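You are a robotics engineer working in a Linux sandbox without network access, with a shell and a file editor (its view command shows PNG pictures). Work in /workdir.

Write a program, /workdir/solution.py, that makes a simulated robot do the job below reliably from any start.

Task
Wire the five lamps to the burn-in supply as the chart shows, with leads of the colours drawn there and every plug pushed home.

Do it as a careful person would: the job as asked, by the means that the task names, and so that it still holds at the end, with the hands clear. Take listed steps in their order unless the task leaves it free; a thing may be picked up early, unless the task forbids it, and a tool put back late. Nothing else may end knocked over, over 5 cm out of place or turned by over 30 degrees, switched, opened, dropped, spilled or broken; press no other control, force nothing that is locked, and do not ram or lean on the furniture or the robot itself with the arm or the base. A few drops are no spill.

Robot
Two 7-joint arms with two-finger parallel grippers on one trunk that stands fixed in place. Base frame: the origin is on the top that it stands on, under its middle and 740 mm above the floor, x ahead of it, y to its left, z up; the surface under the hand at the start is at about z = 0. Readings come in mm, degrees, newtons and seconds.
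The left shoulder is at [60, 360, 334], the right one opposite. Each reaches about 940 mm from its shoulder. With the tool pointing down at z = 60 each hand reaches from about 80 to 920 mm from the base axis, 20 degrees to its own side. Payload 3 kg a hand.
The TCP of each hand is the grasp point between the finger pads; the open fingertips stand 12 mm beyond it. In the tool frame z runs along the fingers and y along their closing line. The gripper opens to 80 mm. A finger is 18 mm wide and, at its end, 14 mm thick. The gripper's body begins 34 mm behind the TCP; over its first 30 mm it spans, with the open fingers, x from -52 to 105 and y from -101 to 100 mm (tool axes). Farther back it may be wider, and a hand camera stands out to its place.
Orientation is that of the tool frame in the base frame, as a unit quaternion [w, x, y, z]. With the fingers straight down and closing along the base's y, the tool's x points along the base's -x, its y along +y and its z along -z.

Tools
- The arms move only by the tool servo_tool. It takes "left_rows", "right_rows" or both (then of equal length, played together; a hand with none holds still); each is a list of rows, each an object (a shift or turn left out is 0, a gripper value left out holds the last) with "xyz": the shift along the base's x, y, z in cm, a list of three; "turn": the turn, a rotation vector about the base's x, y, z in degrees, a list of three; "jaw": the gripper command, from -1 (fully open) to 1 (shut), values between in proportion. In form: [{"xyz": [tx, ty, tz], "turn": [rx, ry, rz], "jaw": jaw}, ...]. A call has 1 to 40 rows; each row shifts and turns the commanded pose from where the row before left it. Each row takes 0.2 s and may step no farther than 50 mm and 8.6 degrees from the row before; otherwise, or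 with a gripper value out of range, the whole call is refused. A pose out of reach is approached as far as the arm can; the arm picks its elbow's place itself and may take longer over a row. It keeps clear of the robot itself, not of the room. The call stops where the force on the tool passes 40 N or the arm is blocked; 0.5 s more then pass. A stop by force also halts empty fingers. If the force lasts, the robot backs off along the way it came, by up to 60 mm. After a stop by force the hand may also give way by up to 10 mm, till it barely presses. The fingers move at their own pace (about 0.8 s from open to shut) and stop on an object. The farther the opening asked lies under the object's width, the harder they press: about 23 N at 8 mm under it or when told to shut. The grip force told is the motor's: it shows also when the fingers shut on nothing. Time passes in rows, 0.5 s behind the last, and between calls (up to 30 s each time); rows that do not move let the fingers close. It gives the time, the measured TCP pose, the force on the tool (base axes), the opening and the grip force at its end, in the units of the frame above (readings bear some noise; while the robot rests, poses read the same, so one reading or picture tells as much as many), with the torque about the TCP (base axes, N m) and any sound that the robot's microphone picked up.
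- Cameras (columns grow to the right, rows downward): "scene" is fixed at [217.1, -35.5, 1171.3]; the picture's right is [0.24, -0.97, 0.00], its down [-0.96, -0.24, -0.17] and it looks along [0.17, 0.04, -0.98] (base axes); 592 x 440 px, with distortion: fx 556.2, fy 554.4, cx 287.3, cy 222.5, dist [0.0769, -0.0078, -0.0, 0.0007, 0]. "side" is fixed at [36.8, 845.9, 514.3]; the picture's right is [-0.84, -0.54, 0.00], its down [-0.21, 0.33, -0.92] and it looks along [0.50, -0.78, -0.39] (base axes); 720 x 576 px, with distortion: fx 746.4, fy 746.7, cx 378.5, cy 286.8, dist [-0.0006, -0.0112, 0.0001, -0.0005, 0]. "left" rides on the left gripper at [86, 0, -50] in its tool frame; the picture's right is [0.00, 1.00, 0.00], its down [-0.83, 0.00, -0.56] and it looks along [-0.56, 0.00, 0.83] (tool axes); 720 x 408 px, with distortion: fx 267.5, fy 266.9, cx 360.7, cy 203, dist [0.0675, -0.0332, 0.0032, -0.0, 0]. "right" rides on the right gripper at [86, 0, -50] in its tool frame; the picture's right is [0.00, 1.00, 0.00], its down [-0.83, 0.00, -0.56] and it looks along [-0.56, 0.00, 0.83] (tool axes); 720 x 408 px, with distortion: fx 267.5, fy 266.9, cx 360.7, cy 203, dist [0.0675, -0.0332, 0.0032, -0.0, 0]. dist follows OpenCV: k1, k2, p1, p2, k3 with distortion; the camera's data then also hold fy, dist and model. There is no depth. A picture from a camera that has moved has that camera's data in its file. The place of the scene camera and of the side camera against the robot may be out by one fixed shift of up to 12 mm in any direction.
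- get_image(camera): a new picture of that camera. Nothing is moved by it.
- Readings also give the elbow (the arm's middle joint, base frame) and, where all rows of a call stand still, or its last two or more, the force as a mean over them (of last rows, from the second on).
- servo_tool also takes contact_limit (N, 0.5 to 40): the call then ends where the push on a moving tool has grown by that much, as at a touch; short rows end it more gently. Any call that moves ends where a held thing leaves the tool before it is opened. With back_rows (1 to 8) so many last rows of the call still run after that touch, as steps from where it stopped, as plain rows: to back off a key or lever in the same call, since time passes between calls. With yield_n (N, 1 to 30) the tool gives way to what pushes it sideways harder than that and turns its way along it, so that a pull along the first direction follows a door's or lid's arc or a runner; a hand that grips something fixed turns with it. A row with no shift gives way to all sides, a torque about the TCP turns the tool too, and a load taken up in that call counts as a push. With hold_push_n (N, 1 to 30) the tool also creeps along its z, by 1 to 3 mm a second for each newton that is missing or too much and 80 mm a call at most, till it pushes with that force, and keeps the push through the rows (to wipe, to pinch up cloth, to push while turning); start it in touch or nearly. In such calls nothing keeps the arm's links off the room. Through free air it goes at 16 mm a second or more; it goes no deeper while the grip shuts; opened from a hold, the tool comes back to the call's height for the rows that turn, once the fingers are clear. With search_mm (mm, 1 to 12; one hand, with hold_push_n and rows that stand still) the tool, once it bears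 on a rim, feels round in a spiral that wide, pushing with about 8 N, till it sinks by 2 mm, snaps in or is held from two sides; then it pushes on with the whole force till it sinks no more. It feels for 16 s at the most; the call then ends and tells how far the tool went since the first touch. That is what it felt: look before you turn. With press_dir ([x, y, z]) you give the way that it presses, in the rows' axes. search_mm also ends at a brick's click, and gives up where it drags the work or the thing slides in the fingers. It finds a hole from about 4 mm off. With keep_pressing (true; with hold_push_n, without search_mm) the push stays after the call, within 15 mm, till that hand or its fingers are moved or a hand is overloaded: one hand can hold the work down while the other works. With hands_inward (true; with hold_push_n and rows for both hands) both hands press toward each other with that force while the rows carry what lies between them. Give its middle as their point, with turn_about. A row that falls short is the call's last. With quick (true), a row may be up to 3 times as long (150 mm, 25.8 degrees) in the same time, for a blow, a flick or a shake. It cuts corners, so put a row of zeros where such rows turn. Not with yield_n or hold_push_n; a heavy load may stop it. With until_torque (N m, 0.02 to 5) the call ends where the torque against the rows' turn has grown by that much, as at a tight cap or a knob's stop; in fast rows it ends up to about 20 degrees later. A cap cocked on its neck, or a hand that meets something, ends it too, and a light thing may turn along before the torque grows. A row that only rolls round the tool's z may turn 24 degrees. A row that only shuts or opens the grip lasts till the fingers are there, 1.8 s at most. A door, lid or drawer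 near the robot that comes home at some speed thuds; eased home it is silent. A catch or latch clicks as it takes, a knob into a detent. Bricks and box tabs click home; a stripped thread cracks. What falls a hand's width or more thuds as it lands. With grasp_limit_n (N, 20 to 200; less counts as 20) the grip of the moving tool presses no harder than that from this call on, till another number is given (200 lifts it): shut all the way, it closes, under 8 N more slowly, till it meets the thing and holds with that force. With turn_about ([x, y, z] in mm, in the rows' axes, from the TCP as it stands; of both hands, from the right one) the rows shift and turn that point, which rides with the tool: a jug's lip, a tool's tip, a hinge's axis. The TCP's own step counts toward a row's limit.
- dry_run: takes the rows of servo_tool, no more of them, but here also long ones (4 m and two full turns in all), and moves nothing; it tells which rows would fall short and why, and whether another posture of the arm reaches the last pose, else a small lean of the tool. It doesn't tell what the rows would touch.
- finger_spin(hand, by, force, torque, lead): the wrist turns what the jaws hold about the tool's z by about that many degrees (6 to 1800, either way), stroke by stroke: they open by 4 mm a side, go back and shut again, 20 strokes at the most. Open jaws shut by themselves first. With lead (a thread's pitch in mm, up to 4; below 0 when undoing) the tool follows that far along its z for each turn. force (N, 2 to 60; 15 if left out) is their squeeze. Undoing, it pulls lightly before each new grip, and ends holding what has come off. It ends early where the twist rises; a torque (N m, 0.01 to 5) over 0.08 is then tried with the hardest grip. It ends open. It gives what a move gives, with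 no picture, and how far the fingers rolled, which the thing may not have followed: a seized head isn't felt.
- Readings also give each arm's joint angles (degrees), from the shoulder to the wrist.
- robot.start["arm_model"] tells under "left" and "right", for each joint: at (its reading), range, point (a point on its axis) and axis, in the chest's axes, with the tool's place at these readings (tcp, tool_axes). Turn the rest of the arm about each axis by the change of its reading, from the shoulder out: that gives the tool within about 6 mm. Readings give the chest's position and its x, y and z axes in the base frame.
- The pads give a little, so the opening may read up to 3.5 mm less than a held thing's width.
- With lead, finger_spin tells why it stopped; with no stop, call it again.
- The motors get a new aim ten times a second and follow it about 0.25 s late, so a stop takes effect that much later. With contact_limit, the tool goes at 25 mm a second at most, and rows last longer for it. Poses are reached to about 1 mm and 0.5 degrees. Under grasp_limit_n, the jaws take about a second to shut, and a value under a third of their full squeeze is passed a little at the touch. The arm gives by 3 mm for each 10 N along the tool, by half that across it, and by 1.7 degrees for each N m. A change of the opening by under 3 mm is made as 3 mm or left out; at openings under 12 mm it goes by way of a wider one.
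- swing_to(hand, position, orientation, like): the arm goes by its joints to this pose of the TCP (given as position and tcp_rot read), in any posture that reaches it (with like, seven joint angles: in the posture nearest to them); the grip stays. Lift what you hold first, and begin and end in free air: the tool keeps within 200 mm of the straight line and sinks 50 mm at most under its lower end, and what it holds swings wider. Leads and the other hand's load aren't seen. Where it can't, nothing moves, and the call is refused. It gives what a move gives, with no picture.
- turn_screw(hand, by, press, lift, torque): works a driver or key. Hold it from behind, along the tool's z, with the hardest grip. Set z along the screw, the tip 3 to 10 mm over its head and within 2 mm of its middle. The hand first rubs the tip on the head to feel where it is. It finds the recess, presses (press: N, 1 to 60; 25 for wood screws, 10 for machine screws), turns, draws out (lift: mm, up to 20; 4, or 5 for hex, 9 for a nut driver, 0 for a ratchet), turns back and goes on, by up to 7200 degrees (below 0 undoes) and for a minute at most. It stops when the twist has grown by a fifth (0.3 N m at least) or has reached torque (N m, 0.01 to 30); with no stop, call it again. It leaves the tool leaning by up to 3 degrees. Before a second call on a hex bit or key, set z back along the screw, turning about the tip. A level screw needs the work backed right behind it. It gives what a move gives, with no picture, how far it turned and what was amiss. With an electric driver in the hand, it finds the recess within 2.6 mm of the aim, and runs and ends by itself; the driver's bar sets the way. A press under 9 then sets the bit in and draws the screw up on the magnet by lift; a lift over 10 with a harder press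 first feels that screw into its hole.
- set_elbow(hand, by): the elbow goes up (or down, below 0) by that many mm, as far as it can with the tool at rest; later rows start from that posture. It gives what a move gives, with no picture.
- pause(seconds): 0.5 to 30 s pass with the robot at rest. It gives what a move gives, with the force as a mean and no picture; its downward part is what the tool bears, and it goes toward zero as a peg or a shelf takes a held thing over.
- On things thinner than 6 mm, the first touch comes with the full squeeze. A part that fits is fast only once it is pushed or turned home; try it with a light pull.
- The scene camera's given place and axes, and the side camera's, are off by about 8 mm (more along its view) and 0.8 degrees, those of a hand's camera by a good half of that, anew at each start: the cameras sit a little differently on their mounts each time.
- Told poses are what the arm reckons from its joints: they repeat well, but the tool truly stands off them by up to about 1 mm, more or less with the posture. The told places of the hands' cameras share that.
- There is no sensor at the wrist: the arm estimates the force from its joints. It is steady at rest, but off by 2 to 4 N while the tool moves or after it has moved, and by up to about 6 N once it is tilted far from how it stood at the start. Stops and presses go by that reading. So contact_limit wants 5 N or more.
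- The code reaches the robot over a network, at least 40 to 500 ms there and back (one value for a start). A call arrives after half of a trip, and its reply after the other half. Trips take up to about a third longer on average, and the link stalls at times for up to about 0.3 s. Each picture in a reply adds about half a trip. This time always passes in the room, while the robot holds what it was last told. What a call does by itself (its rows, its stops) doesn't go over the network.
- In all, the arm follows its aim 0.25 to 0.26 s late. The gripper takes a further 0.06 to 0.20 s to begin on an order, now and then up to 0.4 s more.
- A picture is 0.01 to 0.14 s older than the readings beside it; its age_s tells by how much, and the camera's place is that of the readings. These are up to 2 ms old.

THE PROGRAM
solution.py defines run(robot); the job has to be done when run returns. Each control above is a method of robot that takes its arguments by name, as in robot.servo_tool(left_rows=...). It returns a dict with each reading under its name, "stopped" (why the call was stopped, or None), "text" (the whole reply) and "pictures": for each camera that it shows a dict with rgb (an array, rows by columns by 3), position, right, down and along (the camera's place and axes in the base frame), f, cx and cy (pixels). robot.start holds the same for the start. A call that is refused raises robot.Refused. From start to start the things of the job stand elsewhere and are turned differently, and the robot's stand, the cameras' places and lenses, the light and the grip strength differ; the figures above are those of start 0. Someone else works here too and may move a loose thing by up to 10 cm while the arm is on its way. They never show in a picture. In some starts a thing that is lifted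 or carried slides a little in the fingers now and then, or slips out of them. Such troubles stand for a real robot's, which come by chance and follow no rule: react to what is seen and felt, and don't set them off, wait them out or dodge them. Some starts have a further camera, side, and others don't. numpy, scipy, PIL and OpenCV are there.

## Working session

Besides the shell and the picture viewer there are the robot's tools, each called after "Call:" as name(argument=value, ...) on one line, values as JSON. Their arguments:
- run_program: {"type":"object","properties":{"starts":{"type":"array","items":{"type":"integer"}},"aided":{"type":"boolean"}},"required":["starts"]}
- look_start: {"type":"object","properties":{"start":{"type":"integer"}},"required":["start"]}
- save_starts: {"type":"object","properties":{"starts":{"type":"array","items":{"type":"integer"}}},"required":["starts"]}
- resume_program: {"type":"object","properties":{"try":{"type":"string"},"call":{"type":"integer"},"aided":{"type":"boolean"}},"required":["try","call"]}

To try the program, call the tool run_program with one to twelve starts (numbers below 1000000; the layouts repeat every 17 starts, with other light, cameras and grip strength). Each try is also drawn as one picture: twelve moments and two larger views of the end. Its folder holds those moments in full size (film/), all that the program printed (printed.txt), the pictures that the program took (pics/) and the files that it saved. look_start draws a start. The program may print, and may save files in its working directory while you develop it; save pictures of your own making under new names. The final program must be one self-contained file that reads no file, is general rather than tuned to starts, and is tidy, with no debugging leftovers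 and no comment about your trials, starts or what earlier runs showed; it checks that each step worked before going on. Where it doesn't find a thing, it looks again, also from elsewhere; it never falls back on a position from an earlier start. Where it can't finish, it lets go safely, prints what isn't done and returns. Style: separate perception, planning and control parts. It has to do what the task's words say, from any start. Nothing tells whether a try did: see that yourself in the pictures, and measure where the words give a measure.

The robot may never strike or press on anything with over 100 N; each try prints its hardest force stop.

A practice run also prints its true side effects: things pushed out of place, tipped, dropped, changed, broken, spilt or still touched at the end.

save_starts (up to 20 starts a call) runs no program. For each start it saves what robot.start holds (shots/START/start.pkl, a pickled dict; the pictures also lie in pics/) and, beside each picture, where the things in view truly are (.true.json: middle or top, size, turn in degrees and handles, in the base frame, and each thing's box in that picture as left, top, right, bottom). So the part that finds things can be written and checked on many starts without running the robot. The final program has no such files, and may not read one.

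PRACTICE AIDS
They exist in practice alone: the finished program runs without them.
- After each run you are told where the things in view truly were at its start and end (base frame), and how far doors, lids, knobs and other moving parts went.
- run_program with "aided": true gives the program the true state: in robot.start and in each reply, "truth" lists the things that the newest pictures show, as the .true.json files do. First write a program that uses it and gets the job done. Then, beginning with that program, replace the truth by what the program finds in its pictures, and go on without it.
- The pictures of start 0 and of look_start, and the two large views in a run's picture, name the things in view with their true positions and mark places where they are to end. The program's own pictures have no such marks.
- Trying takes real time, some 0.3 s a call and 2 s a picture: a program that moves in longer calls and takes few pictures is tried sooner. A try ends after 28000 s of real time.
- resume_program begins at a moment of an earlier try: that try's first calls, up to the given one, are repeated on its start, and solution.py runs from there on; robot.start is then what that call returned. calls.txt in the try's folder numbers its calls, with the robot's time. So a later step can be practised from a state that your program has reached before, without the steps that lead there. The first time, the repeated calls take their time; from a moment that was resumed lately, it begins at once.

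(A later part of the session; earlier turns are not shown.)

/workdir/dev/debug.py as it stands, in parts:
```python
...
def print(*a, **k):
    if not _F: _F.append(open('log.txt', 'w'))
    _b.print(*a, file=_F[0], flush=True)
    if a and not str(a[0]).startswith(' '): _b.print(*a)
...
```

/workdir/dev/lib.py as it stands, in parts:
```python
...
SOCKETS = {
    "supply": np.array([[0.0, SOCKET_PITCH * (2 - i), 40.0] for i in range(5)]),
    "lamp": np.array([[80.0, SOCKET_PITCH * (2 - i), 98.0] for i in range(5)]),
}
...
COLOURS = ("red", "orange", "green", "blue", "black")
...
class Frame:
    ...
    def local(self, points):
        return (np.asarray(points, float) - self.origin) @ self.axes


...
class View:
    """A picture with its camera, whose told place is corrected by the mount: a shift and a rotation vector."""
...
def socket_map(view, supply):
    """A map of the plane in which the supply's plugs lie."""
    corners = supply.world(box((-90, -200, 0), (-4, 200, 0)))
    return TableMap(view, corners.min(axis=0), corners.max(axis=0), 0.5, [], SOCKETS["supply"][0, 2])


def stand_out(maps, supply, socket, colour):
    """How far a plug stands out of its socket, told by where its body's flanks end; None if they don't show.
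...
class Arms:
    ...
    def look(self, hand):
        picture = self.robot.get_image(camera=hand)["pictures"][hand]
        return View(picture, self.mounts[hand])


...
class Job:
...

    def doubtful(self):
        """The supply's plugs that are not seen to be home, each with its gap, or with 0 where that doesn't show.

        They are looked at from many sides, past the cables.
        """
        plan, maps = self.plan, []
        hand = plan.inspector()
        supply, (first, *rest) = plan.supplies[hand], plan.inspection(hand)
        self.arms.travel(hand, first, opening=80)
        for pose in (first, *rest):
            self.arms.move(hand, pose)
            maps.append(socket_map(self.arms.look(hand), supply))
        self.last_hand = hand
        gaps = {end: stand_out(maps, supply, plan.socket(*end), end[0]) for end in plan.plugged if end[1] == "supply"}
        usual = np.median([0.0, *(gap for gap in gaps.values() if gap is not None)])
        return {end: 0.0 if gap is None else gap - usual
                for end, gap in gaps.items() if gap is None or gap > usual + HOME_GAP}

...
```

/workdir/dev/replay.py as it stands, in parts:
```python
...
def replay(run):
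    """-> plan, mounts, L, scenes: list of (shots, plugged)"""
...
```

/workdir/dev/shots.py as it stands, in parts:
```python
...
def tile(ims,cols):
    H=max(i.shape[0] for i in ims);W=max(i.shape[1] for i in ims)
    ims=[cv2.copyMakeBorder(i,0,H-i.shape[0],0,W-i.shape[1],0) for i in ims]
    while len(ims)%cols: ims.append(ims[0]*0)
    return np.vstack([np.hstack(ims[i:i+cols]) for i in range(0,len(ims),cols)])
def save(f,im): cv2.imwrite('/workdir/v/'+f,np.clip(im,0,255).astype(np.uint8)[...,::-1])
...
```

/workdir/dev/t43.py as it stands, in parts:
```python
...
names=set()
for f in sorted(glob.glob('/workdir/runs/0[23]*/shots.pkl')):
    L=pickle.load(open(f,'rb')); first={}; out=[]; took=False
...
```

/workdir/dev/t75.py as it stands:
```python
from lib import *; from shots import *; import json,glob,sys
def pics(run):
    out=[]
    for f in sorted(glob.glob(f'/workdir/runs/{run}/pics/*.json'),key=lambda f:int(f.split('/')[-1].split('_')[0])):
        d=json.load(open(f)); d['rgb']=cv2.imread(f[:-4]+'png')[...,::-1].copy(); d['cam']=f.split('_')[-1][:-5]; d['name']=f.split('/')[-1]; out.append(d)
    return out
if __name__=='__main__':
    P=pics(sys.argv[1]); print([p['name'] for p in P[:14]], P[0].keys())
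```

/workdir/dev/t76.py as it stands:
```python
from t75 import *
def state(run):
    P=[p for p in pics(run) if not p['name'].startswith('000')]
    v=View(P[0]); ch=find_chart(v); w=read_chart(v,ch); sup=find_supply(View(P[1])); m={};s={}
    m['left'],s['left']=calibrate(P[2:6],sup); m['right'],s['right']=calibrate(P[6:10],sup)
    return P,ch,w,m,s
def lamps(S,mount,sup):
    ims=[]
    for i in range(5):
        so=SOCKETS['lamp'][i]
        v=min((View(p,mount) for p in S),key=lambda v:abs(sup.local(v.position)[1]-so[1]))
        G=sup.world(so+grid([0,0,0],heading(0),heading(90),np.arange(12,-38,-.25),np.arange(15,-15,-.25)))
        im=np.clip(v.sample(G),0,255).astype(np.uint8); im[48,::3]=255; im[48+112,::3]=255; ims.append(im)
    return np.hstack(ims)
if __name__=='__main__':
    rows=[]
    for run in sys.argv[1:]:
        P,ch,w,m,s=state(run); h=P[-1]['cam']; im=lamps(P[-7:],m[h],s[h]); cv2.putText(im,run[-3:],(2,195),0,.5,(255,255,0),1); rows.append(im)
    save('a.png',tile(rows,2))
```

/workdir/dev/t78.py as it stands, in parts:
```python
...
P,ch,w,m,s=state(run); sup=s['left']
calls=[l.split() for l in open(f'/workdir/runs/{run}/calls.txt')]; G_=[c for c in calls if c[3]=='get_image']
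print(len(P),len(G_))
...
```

View /workdir/v/b.png

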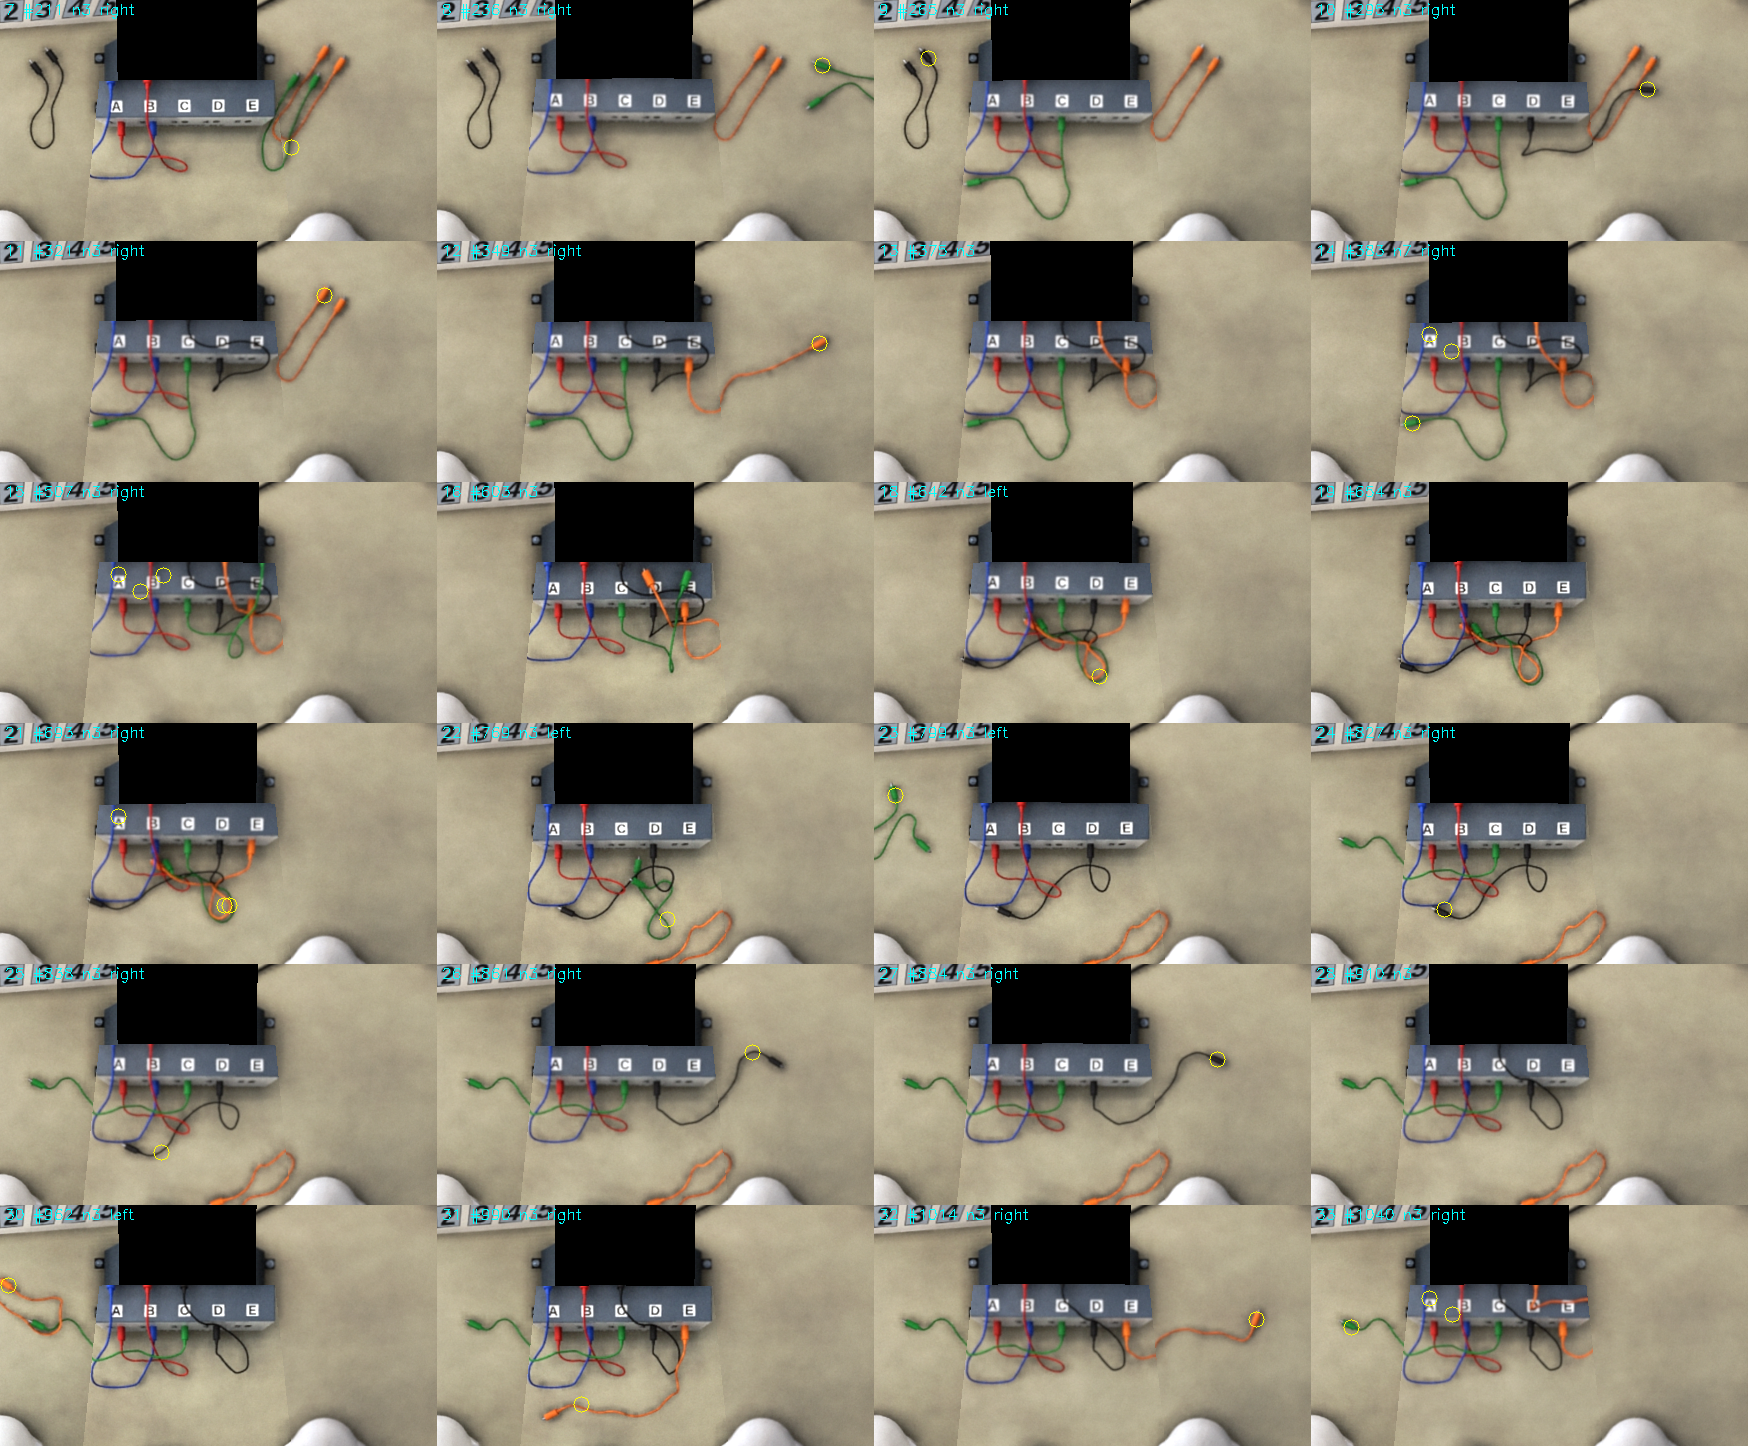

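View /workdir/v/a.png

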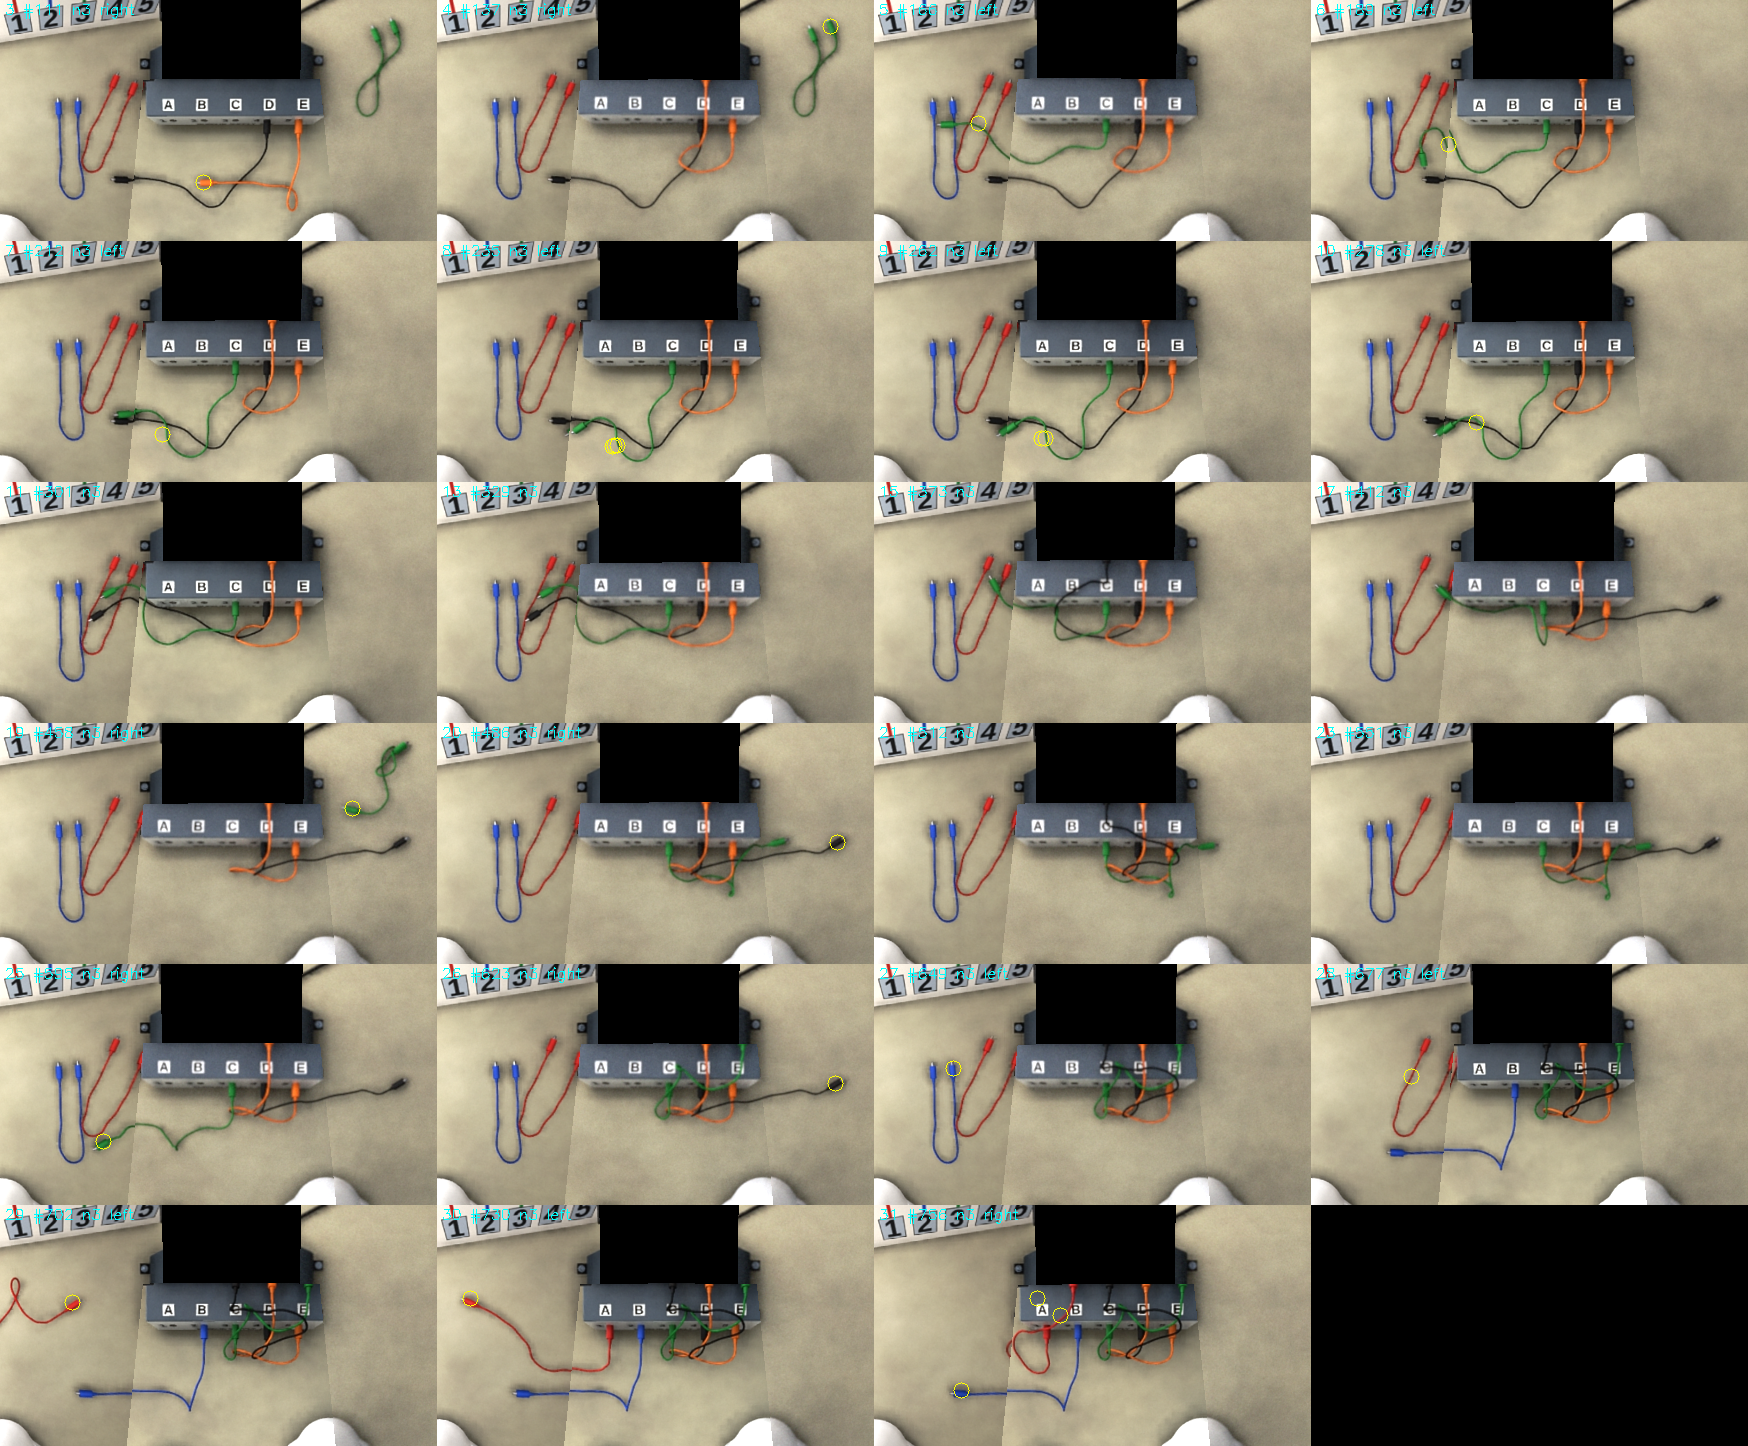

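```bash
cd /workdir/dev; awk '$1>=500 && $1<=603 {printf "%s:%s:%s ", $1,$2,substr($4,1,5)}' ../runs/057_start283/calls.txt; echo; cat t77.py
```

```text
500:1662.2:servo 501:1662.3:get_i 502:1663.7:servo 503:1663.8:get_i 504:1665.2:servo 505:1665.3:get_i 506:1668.5:servo 507:1668.6:get_i 508:1672.4:servo 509:1672.5:get_i 510:1675.4:swing 511:1681.2:servo 512:1681.3:get_i 513:1683.7:swing 514:1690.5:servo 515:1691.9:servo 516:1693.1:servo 517:1696.5:servo 518:1699.3:servo 519:1701.3:servo 520:1701.4:dry_r 521:1709.4:servo 522:1717.1:servo 523:1718.1:servo 524:1720.3:servo 525:1725.0:servo 526:1726.2:servo 527:1727.3:servo 528:1728.3:servo 529:1730.3:servo 530:1732.1:servo 531:1734.1:servo 532:1735.7:servo 533:1740.3:servo 534:1741.4:servo 535:1741.5:get_i 536:1742.8:servo 537:1743.0:get_i 538:1744.3:servo 539:1744.5:get_i 540:1745.8:servo 541:1745.9:get_i 542:1747.3:servo 543:1747.4:get_i 544:1748.8:servo 545:1748.9:get_i 546:1750.3:servo 547:1750.4:get_i 548:1752.4:servo 549:1755.5:swing 550:1764.3:servo 551:1765.7:servo 552:1767.1:servo 553:1768.4:servo 554:1771.8:servo 555:1774.2:servo 556:1776.0:servo 557:1778.0:servo 558:1779.8:servo 559:1784.2:servo 560:1785.6:servo 561:1786.9:servo 562:1790.3:servo 563:1792.6:servo 564:1794.4:servo 565:1796.6:servo 566:1798.2:servo 567:1801.1:servo 568:1802.5:servo 569:1803.8:servo 570:1807.2:servo 571:1809.4:servo 572:1811.2:servo 573:1813.2:servo 574:1814.9:servo 575:1816.7:servo 576:1819.2:swing 577:1826.6:servo 578:1828.0:servo 579:1829.3:servo 580:1832.7:servo 581:1835.0:servo 582:1836.8:servo 583:1839.0:servo 584:1840.6:servo 585:1843.5:servo 586:1844.9:servo 587:1846.1:servo 588:1849.5:servo 589:1852.0:servo 590:1853.8:servo 591:1855.4:servo 592:1857.2:servo 593:1860.4:swing 594:1869.0:servo 595:1870.2:servo 596:1871.6:servo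 597:1872.9:servo 598:1876.3:servo 599:1878.5:servo 600:1880.3:servo 601:1881.9:servo 602:1884.9:servo 603:1885.0:get_i 
from t76 import *
P,ch,w,m,s=state(sys.argv[1]); print(w); h=P[-1]['cam']; sup=s[h]; S=P[-7:]
maps=[socket_map(View(p,m[h]),sup) for p in S]
print({c:stand_out(maps,sup,SOCKETS['supply'][w[c]['supply']],c) for c in COLOURS})
save('a.png',tile([S[1]['rgb'],S[5]['rgb'],lamps(S,m[h],sup),cv2.imread(sorted(glob.glob(f'/workdir/runs/{sys.argv[1]}/film/*'))[-1])[...,::-1].copy()],2))
```

```bash
cd /workdir/dev; cat > t80.py <<'E'
from t76 import *
run=sys.argv[1]; P,ch,w,m,s=state(run)
calls=[l.split() for l in open(f'/workdir/runs/{run}/calls.txt')]; G_=[int(c[0]) for c in calls if c[3]=='get_image']
ims=[]
for last in map(int,sys.argv[2].split(',')):
    k=G_.index(last); S=P[k-6:k+1]; h=S[-1]['cam']; sup=s[h]
    maps=[socket_map(View(p,m[h]),sup) for p in S]
    print(last,h,{c:(lambda g:g and round(g,1))(stand_out(maps,sup,SOCKETS['supply'][w[c]['supply']],c)) for c in COLOURS})
    ims+=[S[3]['rgb'],S[5]['rgb'] if h=='right' else S[1]['rgb']]
print([g for g in G_ if 383<g<610])
save('a.png',tile(ims,2))
E
python3 t80.py 057_start283 505,547
```

```text
505 right {'red': -0.4, 'orange': 4.1, 'green': -0.3, 'blue': -0.4, 'black': -0.9}
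547 right {'red': -0.3, 'orange': 9.6, 'green': -0.7, 'blue': -0.5, 'black': -0.8}
[385, 387, 389, 392, 394, 396, 401, 420, 422, 424, 426, 428, 430, 432, 493, 495, 497, 499, 501, 503, 505, 507, 509, 512, 535, 537, 539, 541, 543, 545, 547, 603, 605, 608]
```

View /workdir/v/a.png

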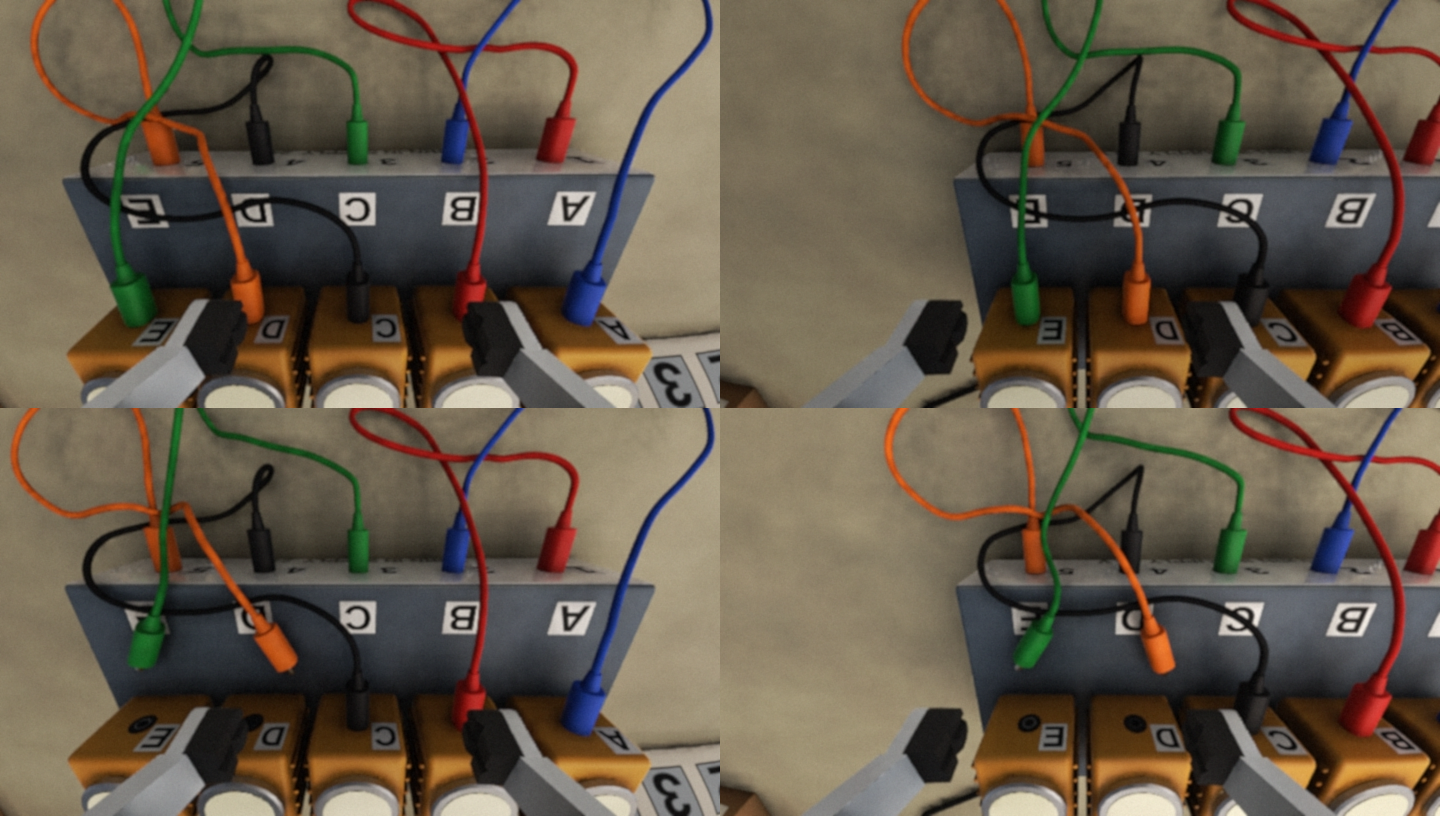

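```bash
cd /workdir; cat src/11_supply.py; grep -n "def stand_out" -B22 -A30 src/13_leads.py; cd dev; python3 - <<'E'
for run in ('057_start266','057_start281','057_start270','057_start287'):
    calls=[l.split() for l in open(f'/workdir/runs/{run}/calls.txt')]; G=[int(c[0]) for c in calls if c[3]=='get_image']
    print(run,[g for i,g in enumerate(G) if i>=6 and g-G[i-6]==12 and (i==len(G)-1 or True) and g>60][:20])
E
```

```text
def find_row(view, height, pitch, matcher):
    """The frame of the best row of five marks at that height, and its score."""
    step = 2.0
    xs, ys = np.arange(200.0, 950.0, step), np.arange(-700.0, 700.0, step)
    match = matcher(view.sample(grid([0, 0, height], heading(0), heading(90), xs, ys)), step)
    best = (None, 0.0)
    for yaw in np.arange(-45.0, 45.1, 1.0):
        moved = [cv2.warpAffine(match, np.array([[1, 0, -d[1]], [0, 1, -d[0]]]), match.shape[::-1])
                 for d in np.arange(-2, 3)[:, None] * pitch * heading(yaw + 90) / step]
        score = 0.7 * np.mean(moved, axis=0) + 0.3 * np.min(moved, axis=0)
        i, j = np.unravel_index(score.argmax(), score.shape)
        if score[i, j] > best[1]:
            best = (Frame(xs[i], ys[j], yaw), score[i, j])
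    return best


def find_supply(view):
    """The supply's rough frame from its row of five lenses, or None."""
    def lenses(rgb, step):
        return ring_match(np.ascontiguousarray(rgb[..., 2]), step, LENS_RADIUS + 2, 9.0)

    row, score = find_row(view, LENS_Z, SOCKET_PITCH, lenses)
    return Frame(*row.world([-LENS_X, 0, 0])[:2], row.yaw) if score > 0.5 else None


def find_socket(view, supply, socket, reach):
    """Where on its face a socket shows, within reach of where it is expected; or None."""
    place = supply.world(socket)
    sight = place - view.position
    if not view.shows(place, 12) or sight @ supply.axes[:, 0] < 0.45 * np.linalg.norm(sight):
        return None
    step, rim = 0.33, 30
    span = np.arange(-int(reach / step) - rim, int(reach / step) + rim + 1) * step
    points = grid(place, supply.axes[:, 1], UP, span, span)
    red = np.ascontiguousarray(view.sample(points)[..., 0])
    match = -ring_match(red, step, SOCKET_RADIUS, 2.4)[rim:-rim, rim:-rim]
    i, j = np.unravel_index(match.argmax(), match.shape)
    if match[i, j] < 0.85 or min(i, j) == 0 or max(i, j) == len(match) - 1:
        return None
    di, dj = ((a - c) / (2 * (a - 2 * b + c)) for a, b, c in (match[i - 1:i + 2, j], match[i, j - 1:j + 2]))
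    return points[i + rim, j + rim] + step * (di * supply.axes[:, 1] + dj * UP)


def calibrate(pictures, supply):
    """A hand camera's mount and the supply's frame, fitted to the sockets in its pictures; or None."""
    sockets = np.vstack(list(SOCKETS.values()))
    guess = np.r_[np.zeros(6), supply.origin[:2], supply.yaw]
    for reach in (20.0, 6.0, 3.0):
        mount, supply = guess[:6], Frame(*guess[6:])
        sightings = []
        for picture in pictures:
            view = View(picture, mount)
            found = [(socket, find_socket(view, supply, socket, reach)) for socket in sockets]
            found = [(socket, view.project(place)) for socket, place in found if place is not None]
            if len(found) >= 2:
                sightings.append((picture, *map(np.array, zip(*found))))
        if len(sightings) < 3:
            return None

        def misses(values):
            frame = Frame(*values[6:])
            errors = [(View(picture, values[:6]).project(frame.world(points)) - pixels).ravel()
                      for picture, points, pixels in sightings]
            return np.concatenate(errors + [values[:3] / 20, values[3:6] / 2])

        fit = least_squares(misses, guess, loss="soft_l1", f_scale=0.5)
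        guess = fit.x
    errors = np.abs(fit.fun[:-6])
    if len(errors) < 30 or np.median(errors) > 0.8:
        return None
    return guess[:6], Frame(*guess[6:])


71-        """The plug whose outline best fits what shows round a place."""
72-        def misfit(values, template):
73-            return -self.values(self.shadowless[colour], Frame(*values).world(template[0])) @ template[1]
74-
75-        starts = [np.r_[(place + shift * heading(yaw))[:2], yaw]
76-                  for yaw in range(-180, 180, 15) for shift in (-7, 0, 7)]
77-        best, fits = min(starts, key=lambda values: misfit(values, PLUG_FROM_ABOVE)), []
78-        for guess in (best, best + [0, 0, 180]):
79-            template = plug_template((place - self.eye) @ turn("z", guess[2]))
80-            simplex = guess + np.vstack([np.zeros(3), np.diag([3, 3, 6])])
81-            fits.append(minimize(misfit, guess, args=(template,), method="Nelder-Mead",
82-                                 options={"initial_simplex": simplex, "xatol": 0.1, "fatol": 1e-3}))
83-        fit = min(fits, key=lambda fit: fit.fun)
84-        return Plug(colour, np.r_[fit.x[:2], place[2]], wrap(fit.x[2]), -fit.fun)
85-
86-
87-def socket_map(view, supply):
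88-    """A map of the plane in which the supply's plugs lie."""
89-    corners = supply.world(box((-90, -200, 0), (-4, 200, 0)))
90-    return TableMap(view, corners.min(axis=0), corners.max(axis=0), 0.5, [], SOCKETS["supply"][0, 2])
91-
92-
93:def stand_out(maps, supply, socket, colour):
94-    """How far a plug stands out of its socket, told by where its body's flanks end; None if they don't show.
95-
96-    Its own cable, where that passes over it, makes it look longer, so only the shortest readings count.
97-    """
98-    backs, gaps = np.arange(-6.0, 12.0, 0.1), []
99-    for table, side in product(maps, (1, -1)):
100-        _, across, height = supply.local(table.eye) - socket
101-        flank = side * (PLUG_RADIUS - 1.3) * np.hypot(across, height) / height
102-        strip = supply.world(socket + lattice(-2 * PLUG_FRONT - backs, (flank,), (0,)))
103-        own = table.values(table.layers[colour], strip)
104-        foreign = np.max([table.values(table.shadowless[lead], strip) for lead in COLOURS if lead != colour], axis=0)
105-        hidden = maximum_filter1d(foreign, 25) > 0.5
106-        edge = np.argmax((own < 0.5) & ~hidden)
107-        if abs(across) < height and backs[edge] > -3 and not hidden[edge - 1] and own[edge:edge + 15].min() < 0.2:
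108-            gaps.append(backs[edge])
109-    return float(np.median([gap for gap in gaps if gap < min(gaps) + 2.5])) if len(gaps) > 1 else None
110-
111-
057_start266 [685, 770, 772, 774, 812]
057_start281 [796, 863, 931]
057_start270 [349, 760]
057_start287 [1150]
```

```bash
cd /workdir/dev; python3 t80.py 057_start266 685,770,812; cp ../v/a.png ../v/b.png; python3 t80.py 057_start281 796,863,931
```

```text
685 right {'red': 2.5, 'orange': -0.7, 'green': -0.1, 'blue': 3.4, 'black': -0.4}
770 right {'red': -0.0, 'orange': -0.9, 'green': -0.2, 'blue': 2.1, 'black': -0.4}
812 right {'red': 0.1, 'orange': -0.4, 'green': -0.1, 'blue': -0.2, 'black': -0.7}
[391, 393, 396, 399, 401, 403, 405, 408, 410, 412, 436, 438, 441, 445, 468, 470, 473, 477, 494, 496, 499, 504, 506, 508, 511, 514, 516, 518, 520, 523, 525, 527, 545, 547, 550, 553, 555, 557, 559, 562, 564, 566, 591, 593, 596, 604]
796 right {'red': -0.5, 'orange': -0.8, 'green': -0.9, 'blue': -0.3, 'black': 1.1}
863 right {'red': -0.5, 'orange': -1.4, 'green': -0.6, 'blue': -0.4, 'black': 1.1}
931 right {'red': -0.3, 'orange': -0.6, 'green': -0.2, 'blue': -0.5, 'black': -0.5}
[385, 387, 390, 392, 394, 412, 414, 417, 420, 422, 424, 426, 429, 431, 433, 458, 460, 463, 467, 486, 488, 491, 495, 512, 514, 517, 520, 522, 524, 526, 529, 531, 533, 551, 553, 556, 559, 561, 563, 565, 568, 570, 572, 595, 597, 600, 605]
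```

View /workdir/v/b.png

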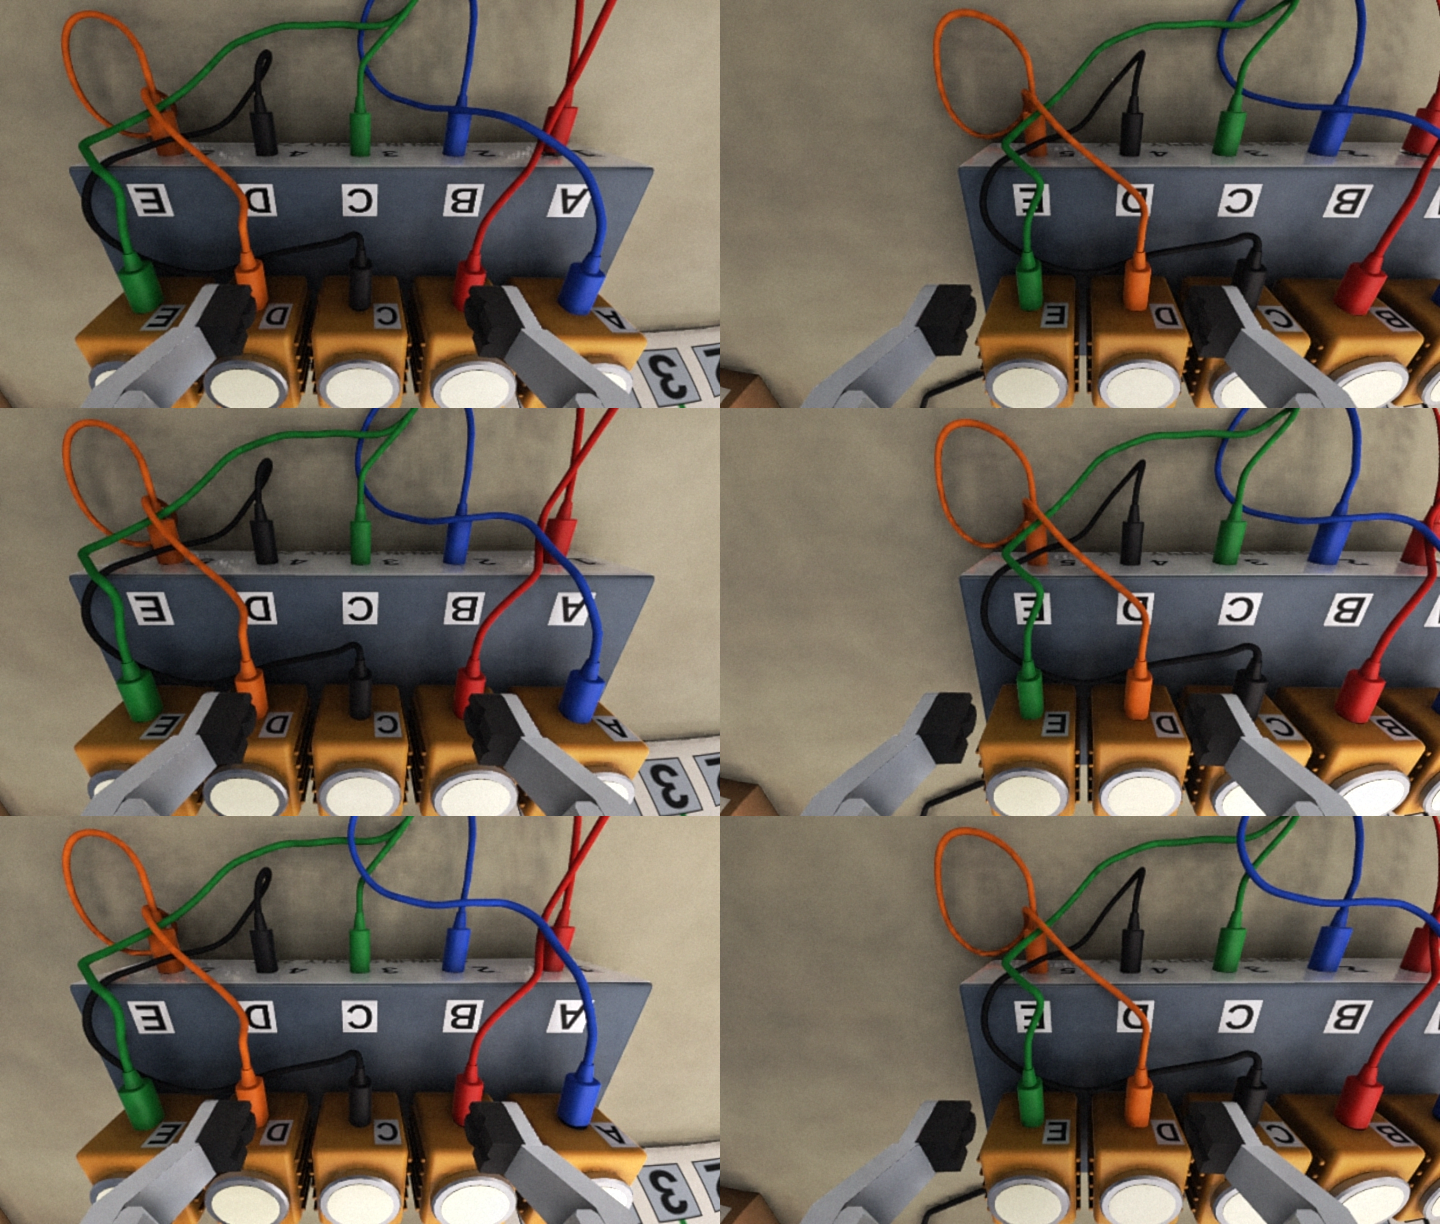

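```bash
cd /workdir; ls runs | sed 's/_.*//' | uniq -c | tail -18 | tr '\n' ' '; ls -d runs/*start230; grep -H "^gaps" runs/04[4-9]*/log.txt runs/05*/log.txt | awk '{f=0; for(i=2;i<=NF;i++){split($i,a,":"); if(a[2]=="None"|| a[2]+0>1.2) f=1}; if(f) print}' | cut -c1-140; sed -n 1,70p src/13_leads.py
```

```text
      1 043       1 044      12 045       1 046       1 047      12 048      12 049       1 050      12 051       1 052       1 053       1 054      12 055       1 056      12 057       1 058       4 059       1 060 runs/051_start230
runs/052_start230
runs/053_start230
runs/054_start230
runs/047_start168/log.txt:gaps black:2.8 orange:0.7 green:0.3 blue:0.2 red:0.1
runs/048_start181/log.txt:gaps blue:0.1 red:0.3 orange:3.4 green:0.1 black:-0.6
runs/048_start182/log.txt:gaps red:0.0 blue:0.3 black:-0.5 orange:2.8 green:-0.1
runs/048_start182/log.txt:gaps red:0.1 blue:0.3 black:-0.3 orange:None green:0.0
runs/048_start182/log.txt:gaps red:-0.1 blue:-0.1 black:-0.5 orange:4.0 green:-0.1
runs/048_start184/log.txt:gaps blue:0.3 red:-0.2 green:-0.4 black:-1.0 orange:3.0
runs/048_start184/log.txt:gaps blue:0.6 red:0.2 green:-0.2 black:-0.6 orange:1.9
runs/048_start184/log.txt:gaps blue:0.5 red:0.1 green:-0.2 black:-0.6 orange:None
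runs/048_start198/log.txt:gaps blue:-0.5 red:-0.4 green:-0.3 orange:3.9 black:-0.2
runs/048_start198/log.txt:gaps blue:-0.4 red:-0.6 green:-0.3 orange:4.1 black:-0.1
runs/048_start198/log.txt:gaps blue:-0.2 red:-0.2 green:-0.3 orange:None black:-0.3
runs/048_start202/log.txt:gaps black:None orange:-0.3
runs/048_start202/log.txt:gaps orange:-0.3 black:-0.6 green:-0.0 blue:-0.1 red:2.2
runs/048_start202/log.txt:gaps orange:-0.5 black:-0.6 green:-0.4 blue:-0.2 red:3.7
runs/048_start202/log.txt:gaps orange:-0.3 black:-1.1 green:-0.1 blue:-0.1 red:None
runs/049_start219/log.txt:gaps black:None orange:-0.4
runs/051_start230/log.txt:gaps black:-0.5 orange:-0.3 green:-0.1 blue:2.9 red:-0.4
runs/051_start230/log.txt:gaps black:-0.4 orange:-0.3 green:0.2 blue:3.0 red:-0.1
runs/051_start230/log.txt:gaps black:-0.4 orange:-0.4 green:0.2 blue:3.0 red:-0.2
runs/051_start249/log.txt:gaps orange:0.1 black:None green:0.0 red:-0.2 blue:-0.3
runs/051_start249/log.txt:gaps orange:1.0 black:1.3 green:-0.1 red:-0.5 blue:-0.4
runs/052_start230/log.txt:gaps black:-0.4 orange:-0.1 green:0.0 blue:2.9 red:-0.2
runs/052_start230/log.txt:gaps black:-0.4 orange:-0.3 green:0.2 blue:3.1 red:0.1
runs/052_start230/log.txt:gaps black:-0.4 orange:-0.3 green:-0.0 red:0.2 blue:1.5
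runs/052_start230/log.txt:gaps black:-0.3 orange:-0.1 green:-0.1 red:-0.3 blue:2.6
runs/052_start230/log.txt:gaps black:-0.4 orange:-0.3 green:0.1 red:-0.0 blue:2.5
runs/053_start230/log.txt:gaps black:-0.4 orange:-0.2 green:0.0 blue:3.0 red:-0.3
runs/053_start230/log.txt:gaps black:-0.4 orange:-0.3 green:0.2 blue:3.1 red:0.1
Plug = namedtuple("Plug", "colour xyz yaw score")


def plug_template(sight):
    """Points round a plug, in the level plane of its axis, and weights: positive on its outline's inside."""
    along, across = np.meshgrid(np.arange(-35.5, 26.0), np.arange(-15.5, 16.0))
    points = np.stack([along, across, 0 * along], -1).reshape(-1, 3)
    ray = points[:, None] + np.linspace(-7, 7, 15)[:, None] * sight / sight[2]
    x, r = ray[..., 0], np.hypot(ray[..., 1], ray[..., 2])
    body = np.maximum(r - PLUG_RADIUS, np.maximum(x - PLUG_FRONT, -PLUG_BACK - x))
    tail = np.maximum(r - np.interp(x, [-PLUG_END - 1, -PLUG_END, -PLUG_BACK], [2.0, 2.7, 4.2]), x)
    outside = np.minimum(body, tail).min(axis=1)
    weights = np.clip(-outside, -1, 1)[outside < 4]
    return points[outside < 4], weights / weights[weights > 0].sum()


PLUG_FROM_ABOVE = plug_template(UP)


class TableMap:
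    """What one picture shows of the leads, as a top-down map with a layer for each colour."""

    def __init__(self, view, low, high, step, solids, height=PLUG_RADIUS):
        self.eye, self.low, self.step = view.position, np.asarray(low[:2], float), step
        self.points = grid([0, 0, height], heading(0), heading(90),
                           np.arange(low[0], high[0], step), np.arange(low[1], high[1], step))
        self.seen = view.shows(self.points) & (view.project(self.points)[..., 1] < view.finger_row)
        for solid in solids:
            self.seen[self.seen] = ~solid.hides(view.position, self.points[self.seen], 3.0)
        rgb = view.sample(self.points)
        ratio = rgb / np.maximum(np.median(rgb[self.seen], axis=0), 1) if self.seen.any() else np.ones_like(rgb)
        ratio = cv2.GaussianBlur(ratio, None, 0.6)
        saturation = np.ptp(ratio, axis=-1) / (ratio.mean(axis=-1) + 0.1)
        hue = nearest_hue(ratio)
        self.layers = {colour: np.clip(1.2 * saturation / level - 0.7, 0, 1) * (hue == index) * self.seen
                       for index, (colour, level) in enumerate(zip(COLOURS, EDGE_SATURATIONS))}
        light = ratio.max(axis=-1)
        disc = cv2.getStructuringElement(cv2.MORPH_ELLIPSE, (2 * int(15 / step) + 1,) * 2)
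        around = cv2.dilate(np.minimum(light, 1.1) * self.seen, disc)
        around = cv2.erode(np.where(self.seen, around, 9).astype(np.float32), disc)
        shade, plain = light / np.maximum(around, 0.15), np.clip(1 - 2 * sum(self.layers.values()), 0, 1) * self.seen
        self.layers["black"] = np.clip((0.72 - shade) / 0.32, 0, 1) * plain
        self.shadowless = {**self.layers, "black": np.clip((0.56 - shade) / 0.2, 0, 1) * plain}
        self.soft = {colour: cv2.GaussianBlur(layer, None, 1.5 / step) for colour, layer in self.layers.items()}
        self.thick = {colour: cv2.GaussianBlur(layer, None, 4.0 / step) for colour, layer in self.layers.items()}

    def values(self, image, points):
        """What one of the map's images holds at the points."""
        cells = (np.asarray(points)[..., :2] - self.low) / self.step
        return map_coordinates(image, np.moveaxis(cells, -1, 0), order=1)

    def marks(self, colour):
        """The places that show this colour."""
        return self.points[self.layers[colour] > (0.65 if colour == "black" else 0.3)]

    def plugs(self, colour):
        """The plugs of this colour."""
        thick, found = self.thick[colour].copy(), []
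        for _ in range(6):
            if thick.max() < 0.6:
                break
            place = self.points[np.unravel_index(thick.argmax(), thick.shape)]
            plug = self.fit_plug(colour, place)
            thick[np.linalg.norm(self.points - place, axis=-1) < 12] = 0
            if plug.score > 0.66 and all(np.linalg.norm(plug.xyz - other.xyz) > 10 for other in found):
                found.append(plug)
                thick[np.linalg.norm(self.points - plug.xyz, axis=-1) < 22] = 0
        return found

    def fit_plug(self, colour, place):
```

```bash
cd /workdir/dev; cat > t81.py <<'E'
# cache all seven-view inspections: (name, pics, mount, supply, wiring)
from t76 import *; from replay import replay; import os
out=[]
for d in sorted(glob.glob('/workdir/runs/0[45]*_start*')):
    run=os.path.basename(d); n=int(run[:3])
    if n<48 or n in (50,52,53,54,56,58): continue
    try:
        if os.path.exists(d+'/shots.pkl'):
            plan,m,L,_,_=replay(run); s=plan.supplies; w=plan.wiring
            I=[x for x in L if 'doubtful' in x['by']]; sets=[[dict(x['pic'],cam=x['cam']) for x in I[k:k+7]] for k in range(0,len(I),7)]
            if len(I)%7: print(run,'odd',len(I)); continue
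        else:
            P,ch,w,m,s=state(run); sets=[]; k=10
            ok=lambda p:195<p['position'][2]<235 and abs(s['left'].local(p['position'])[1])<160 and -70<s['left'].local(p['position'])[0]<10
            while k+7<=len(P):
                if all(map(ok,P[k:k+7])): sets.append(P[k:k+7]); k+=7
                else: k+=1
    except Exception as e: print(run,repr(e)); continue
    for i,S in enumerate(sets):
        h=S[0]['cam']; out.append((f'{run}#{i}',S,m[h],(s[h].origin[0],s[h].origin[1],s[h].yaw),w))
print(len(out)); pickle.dump(out,open('/workdir/dev/insp.pkl','wb'))
E
time python3 t81.py
```

```text
92
real	2m47.017s
user	3m9.800s
sys	0m7.673s
```

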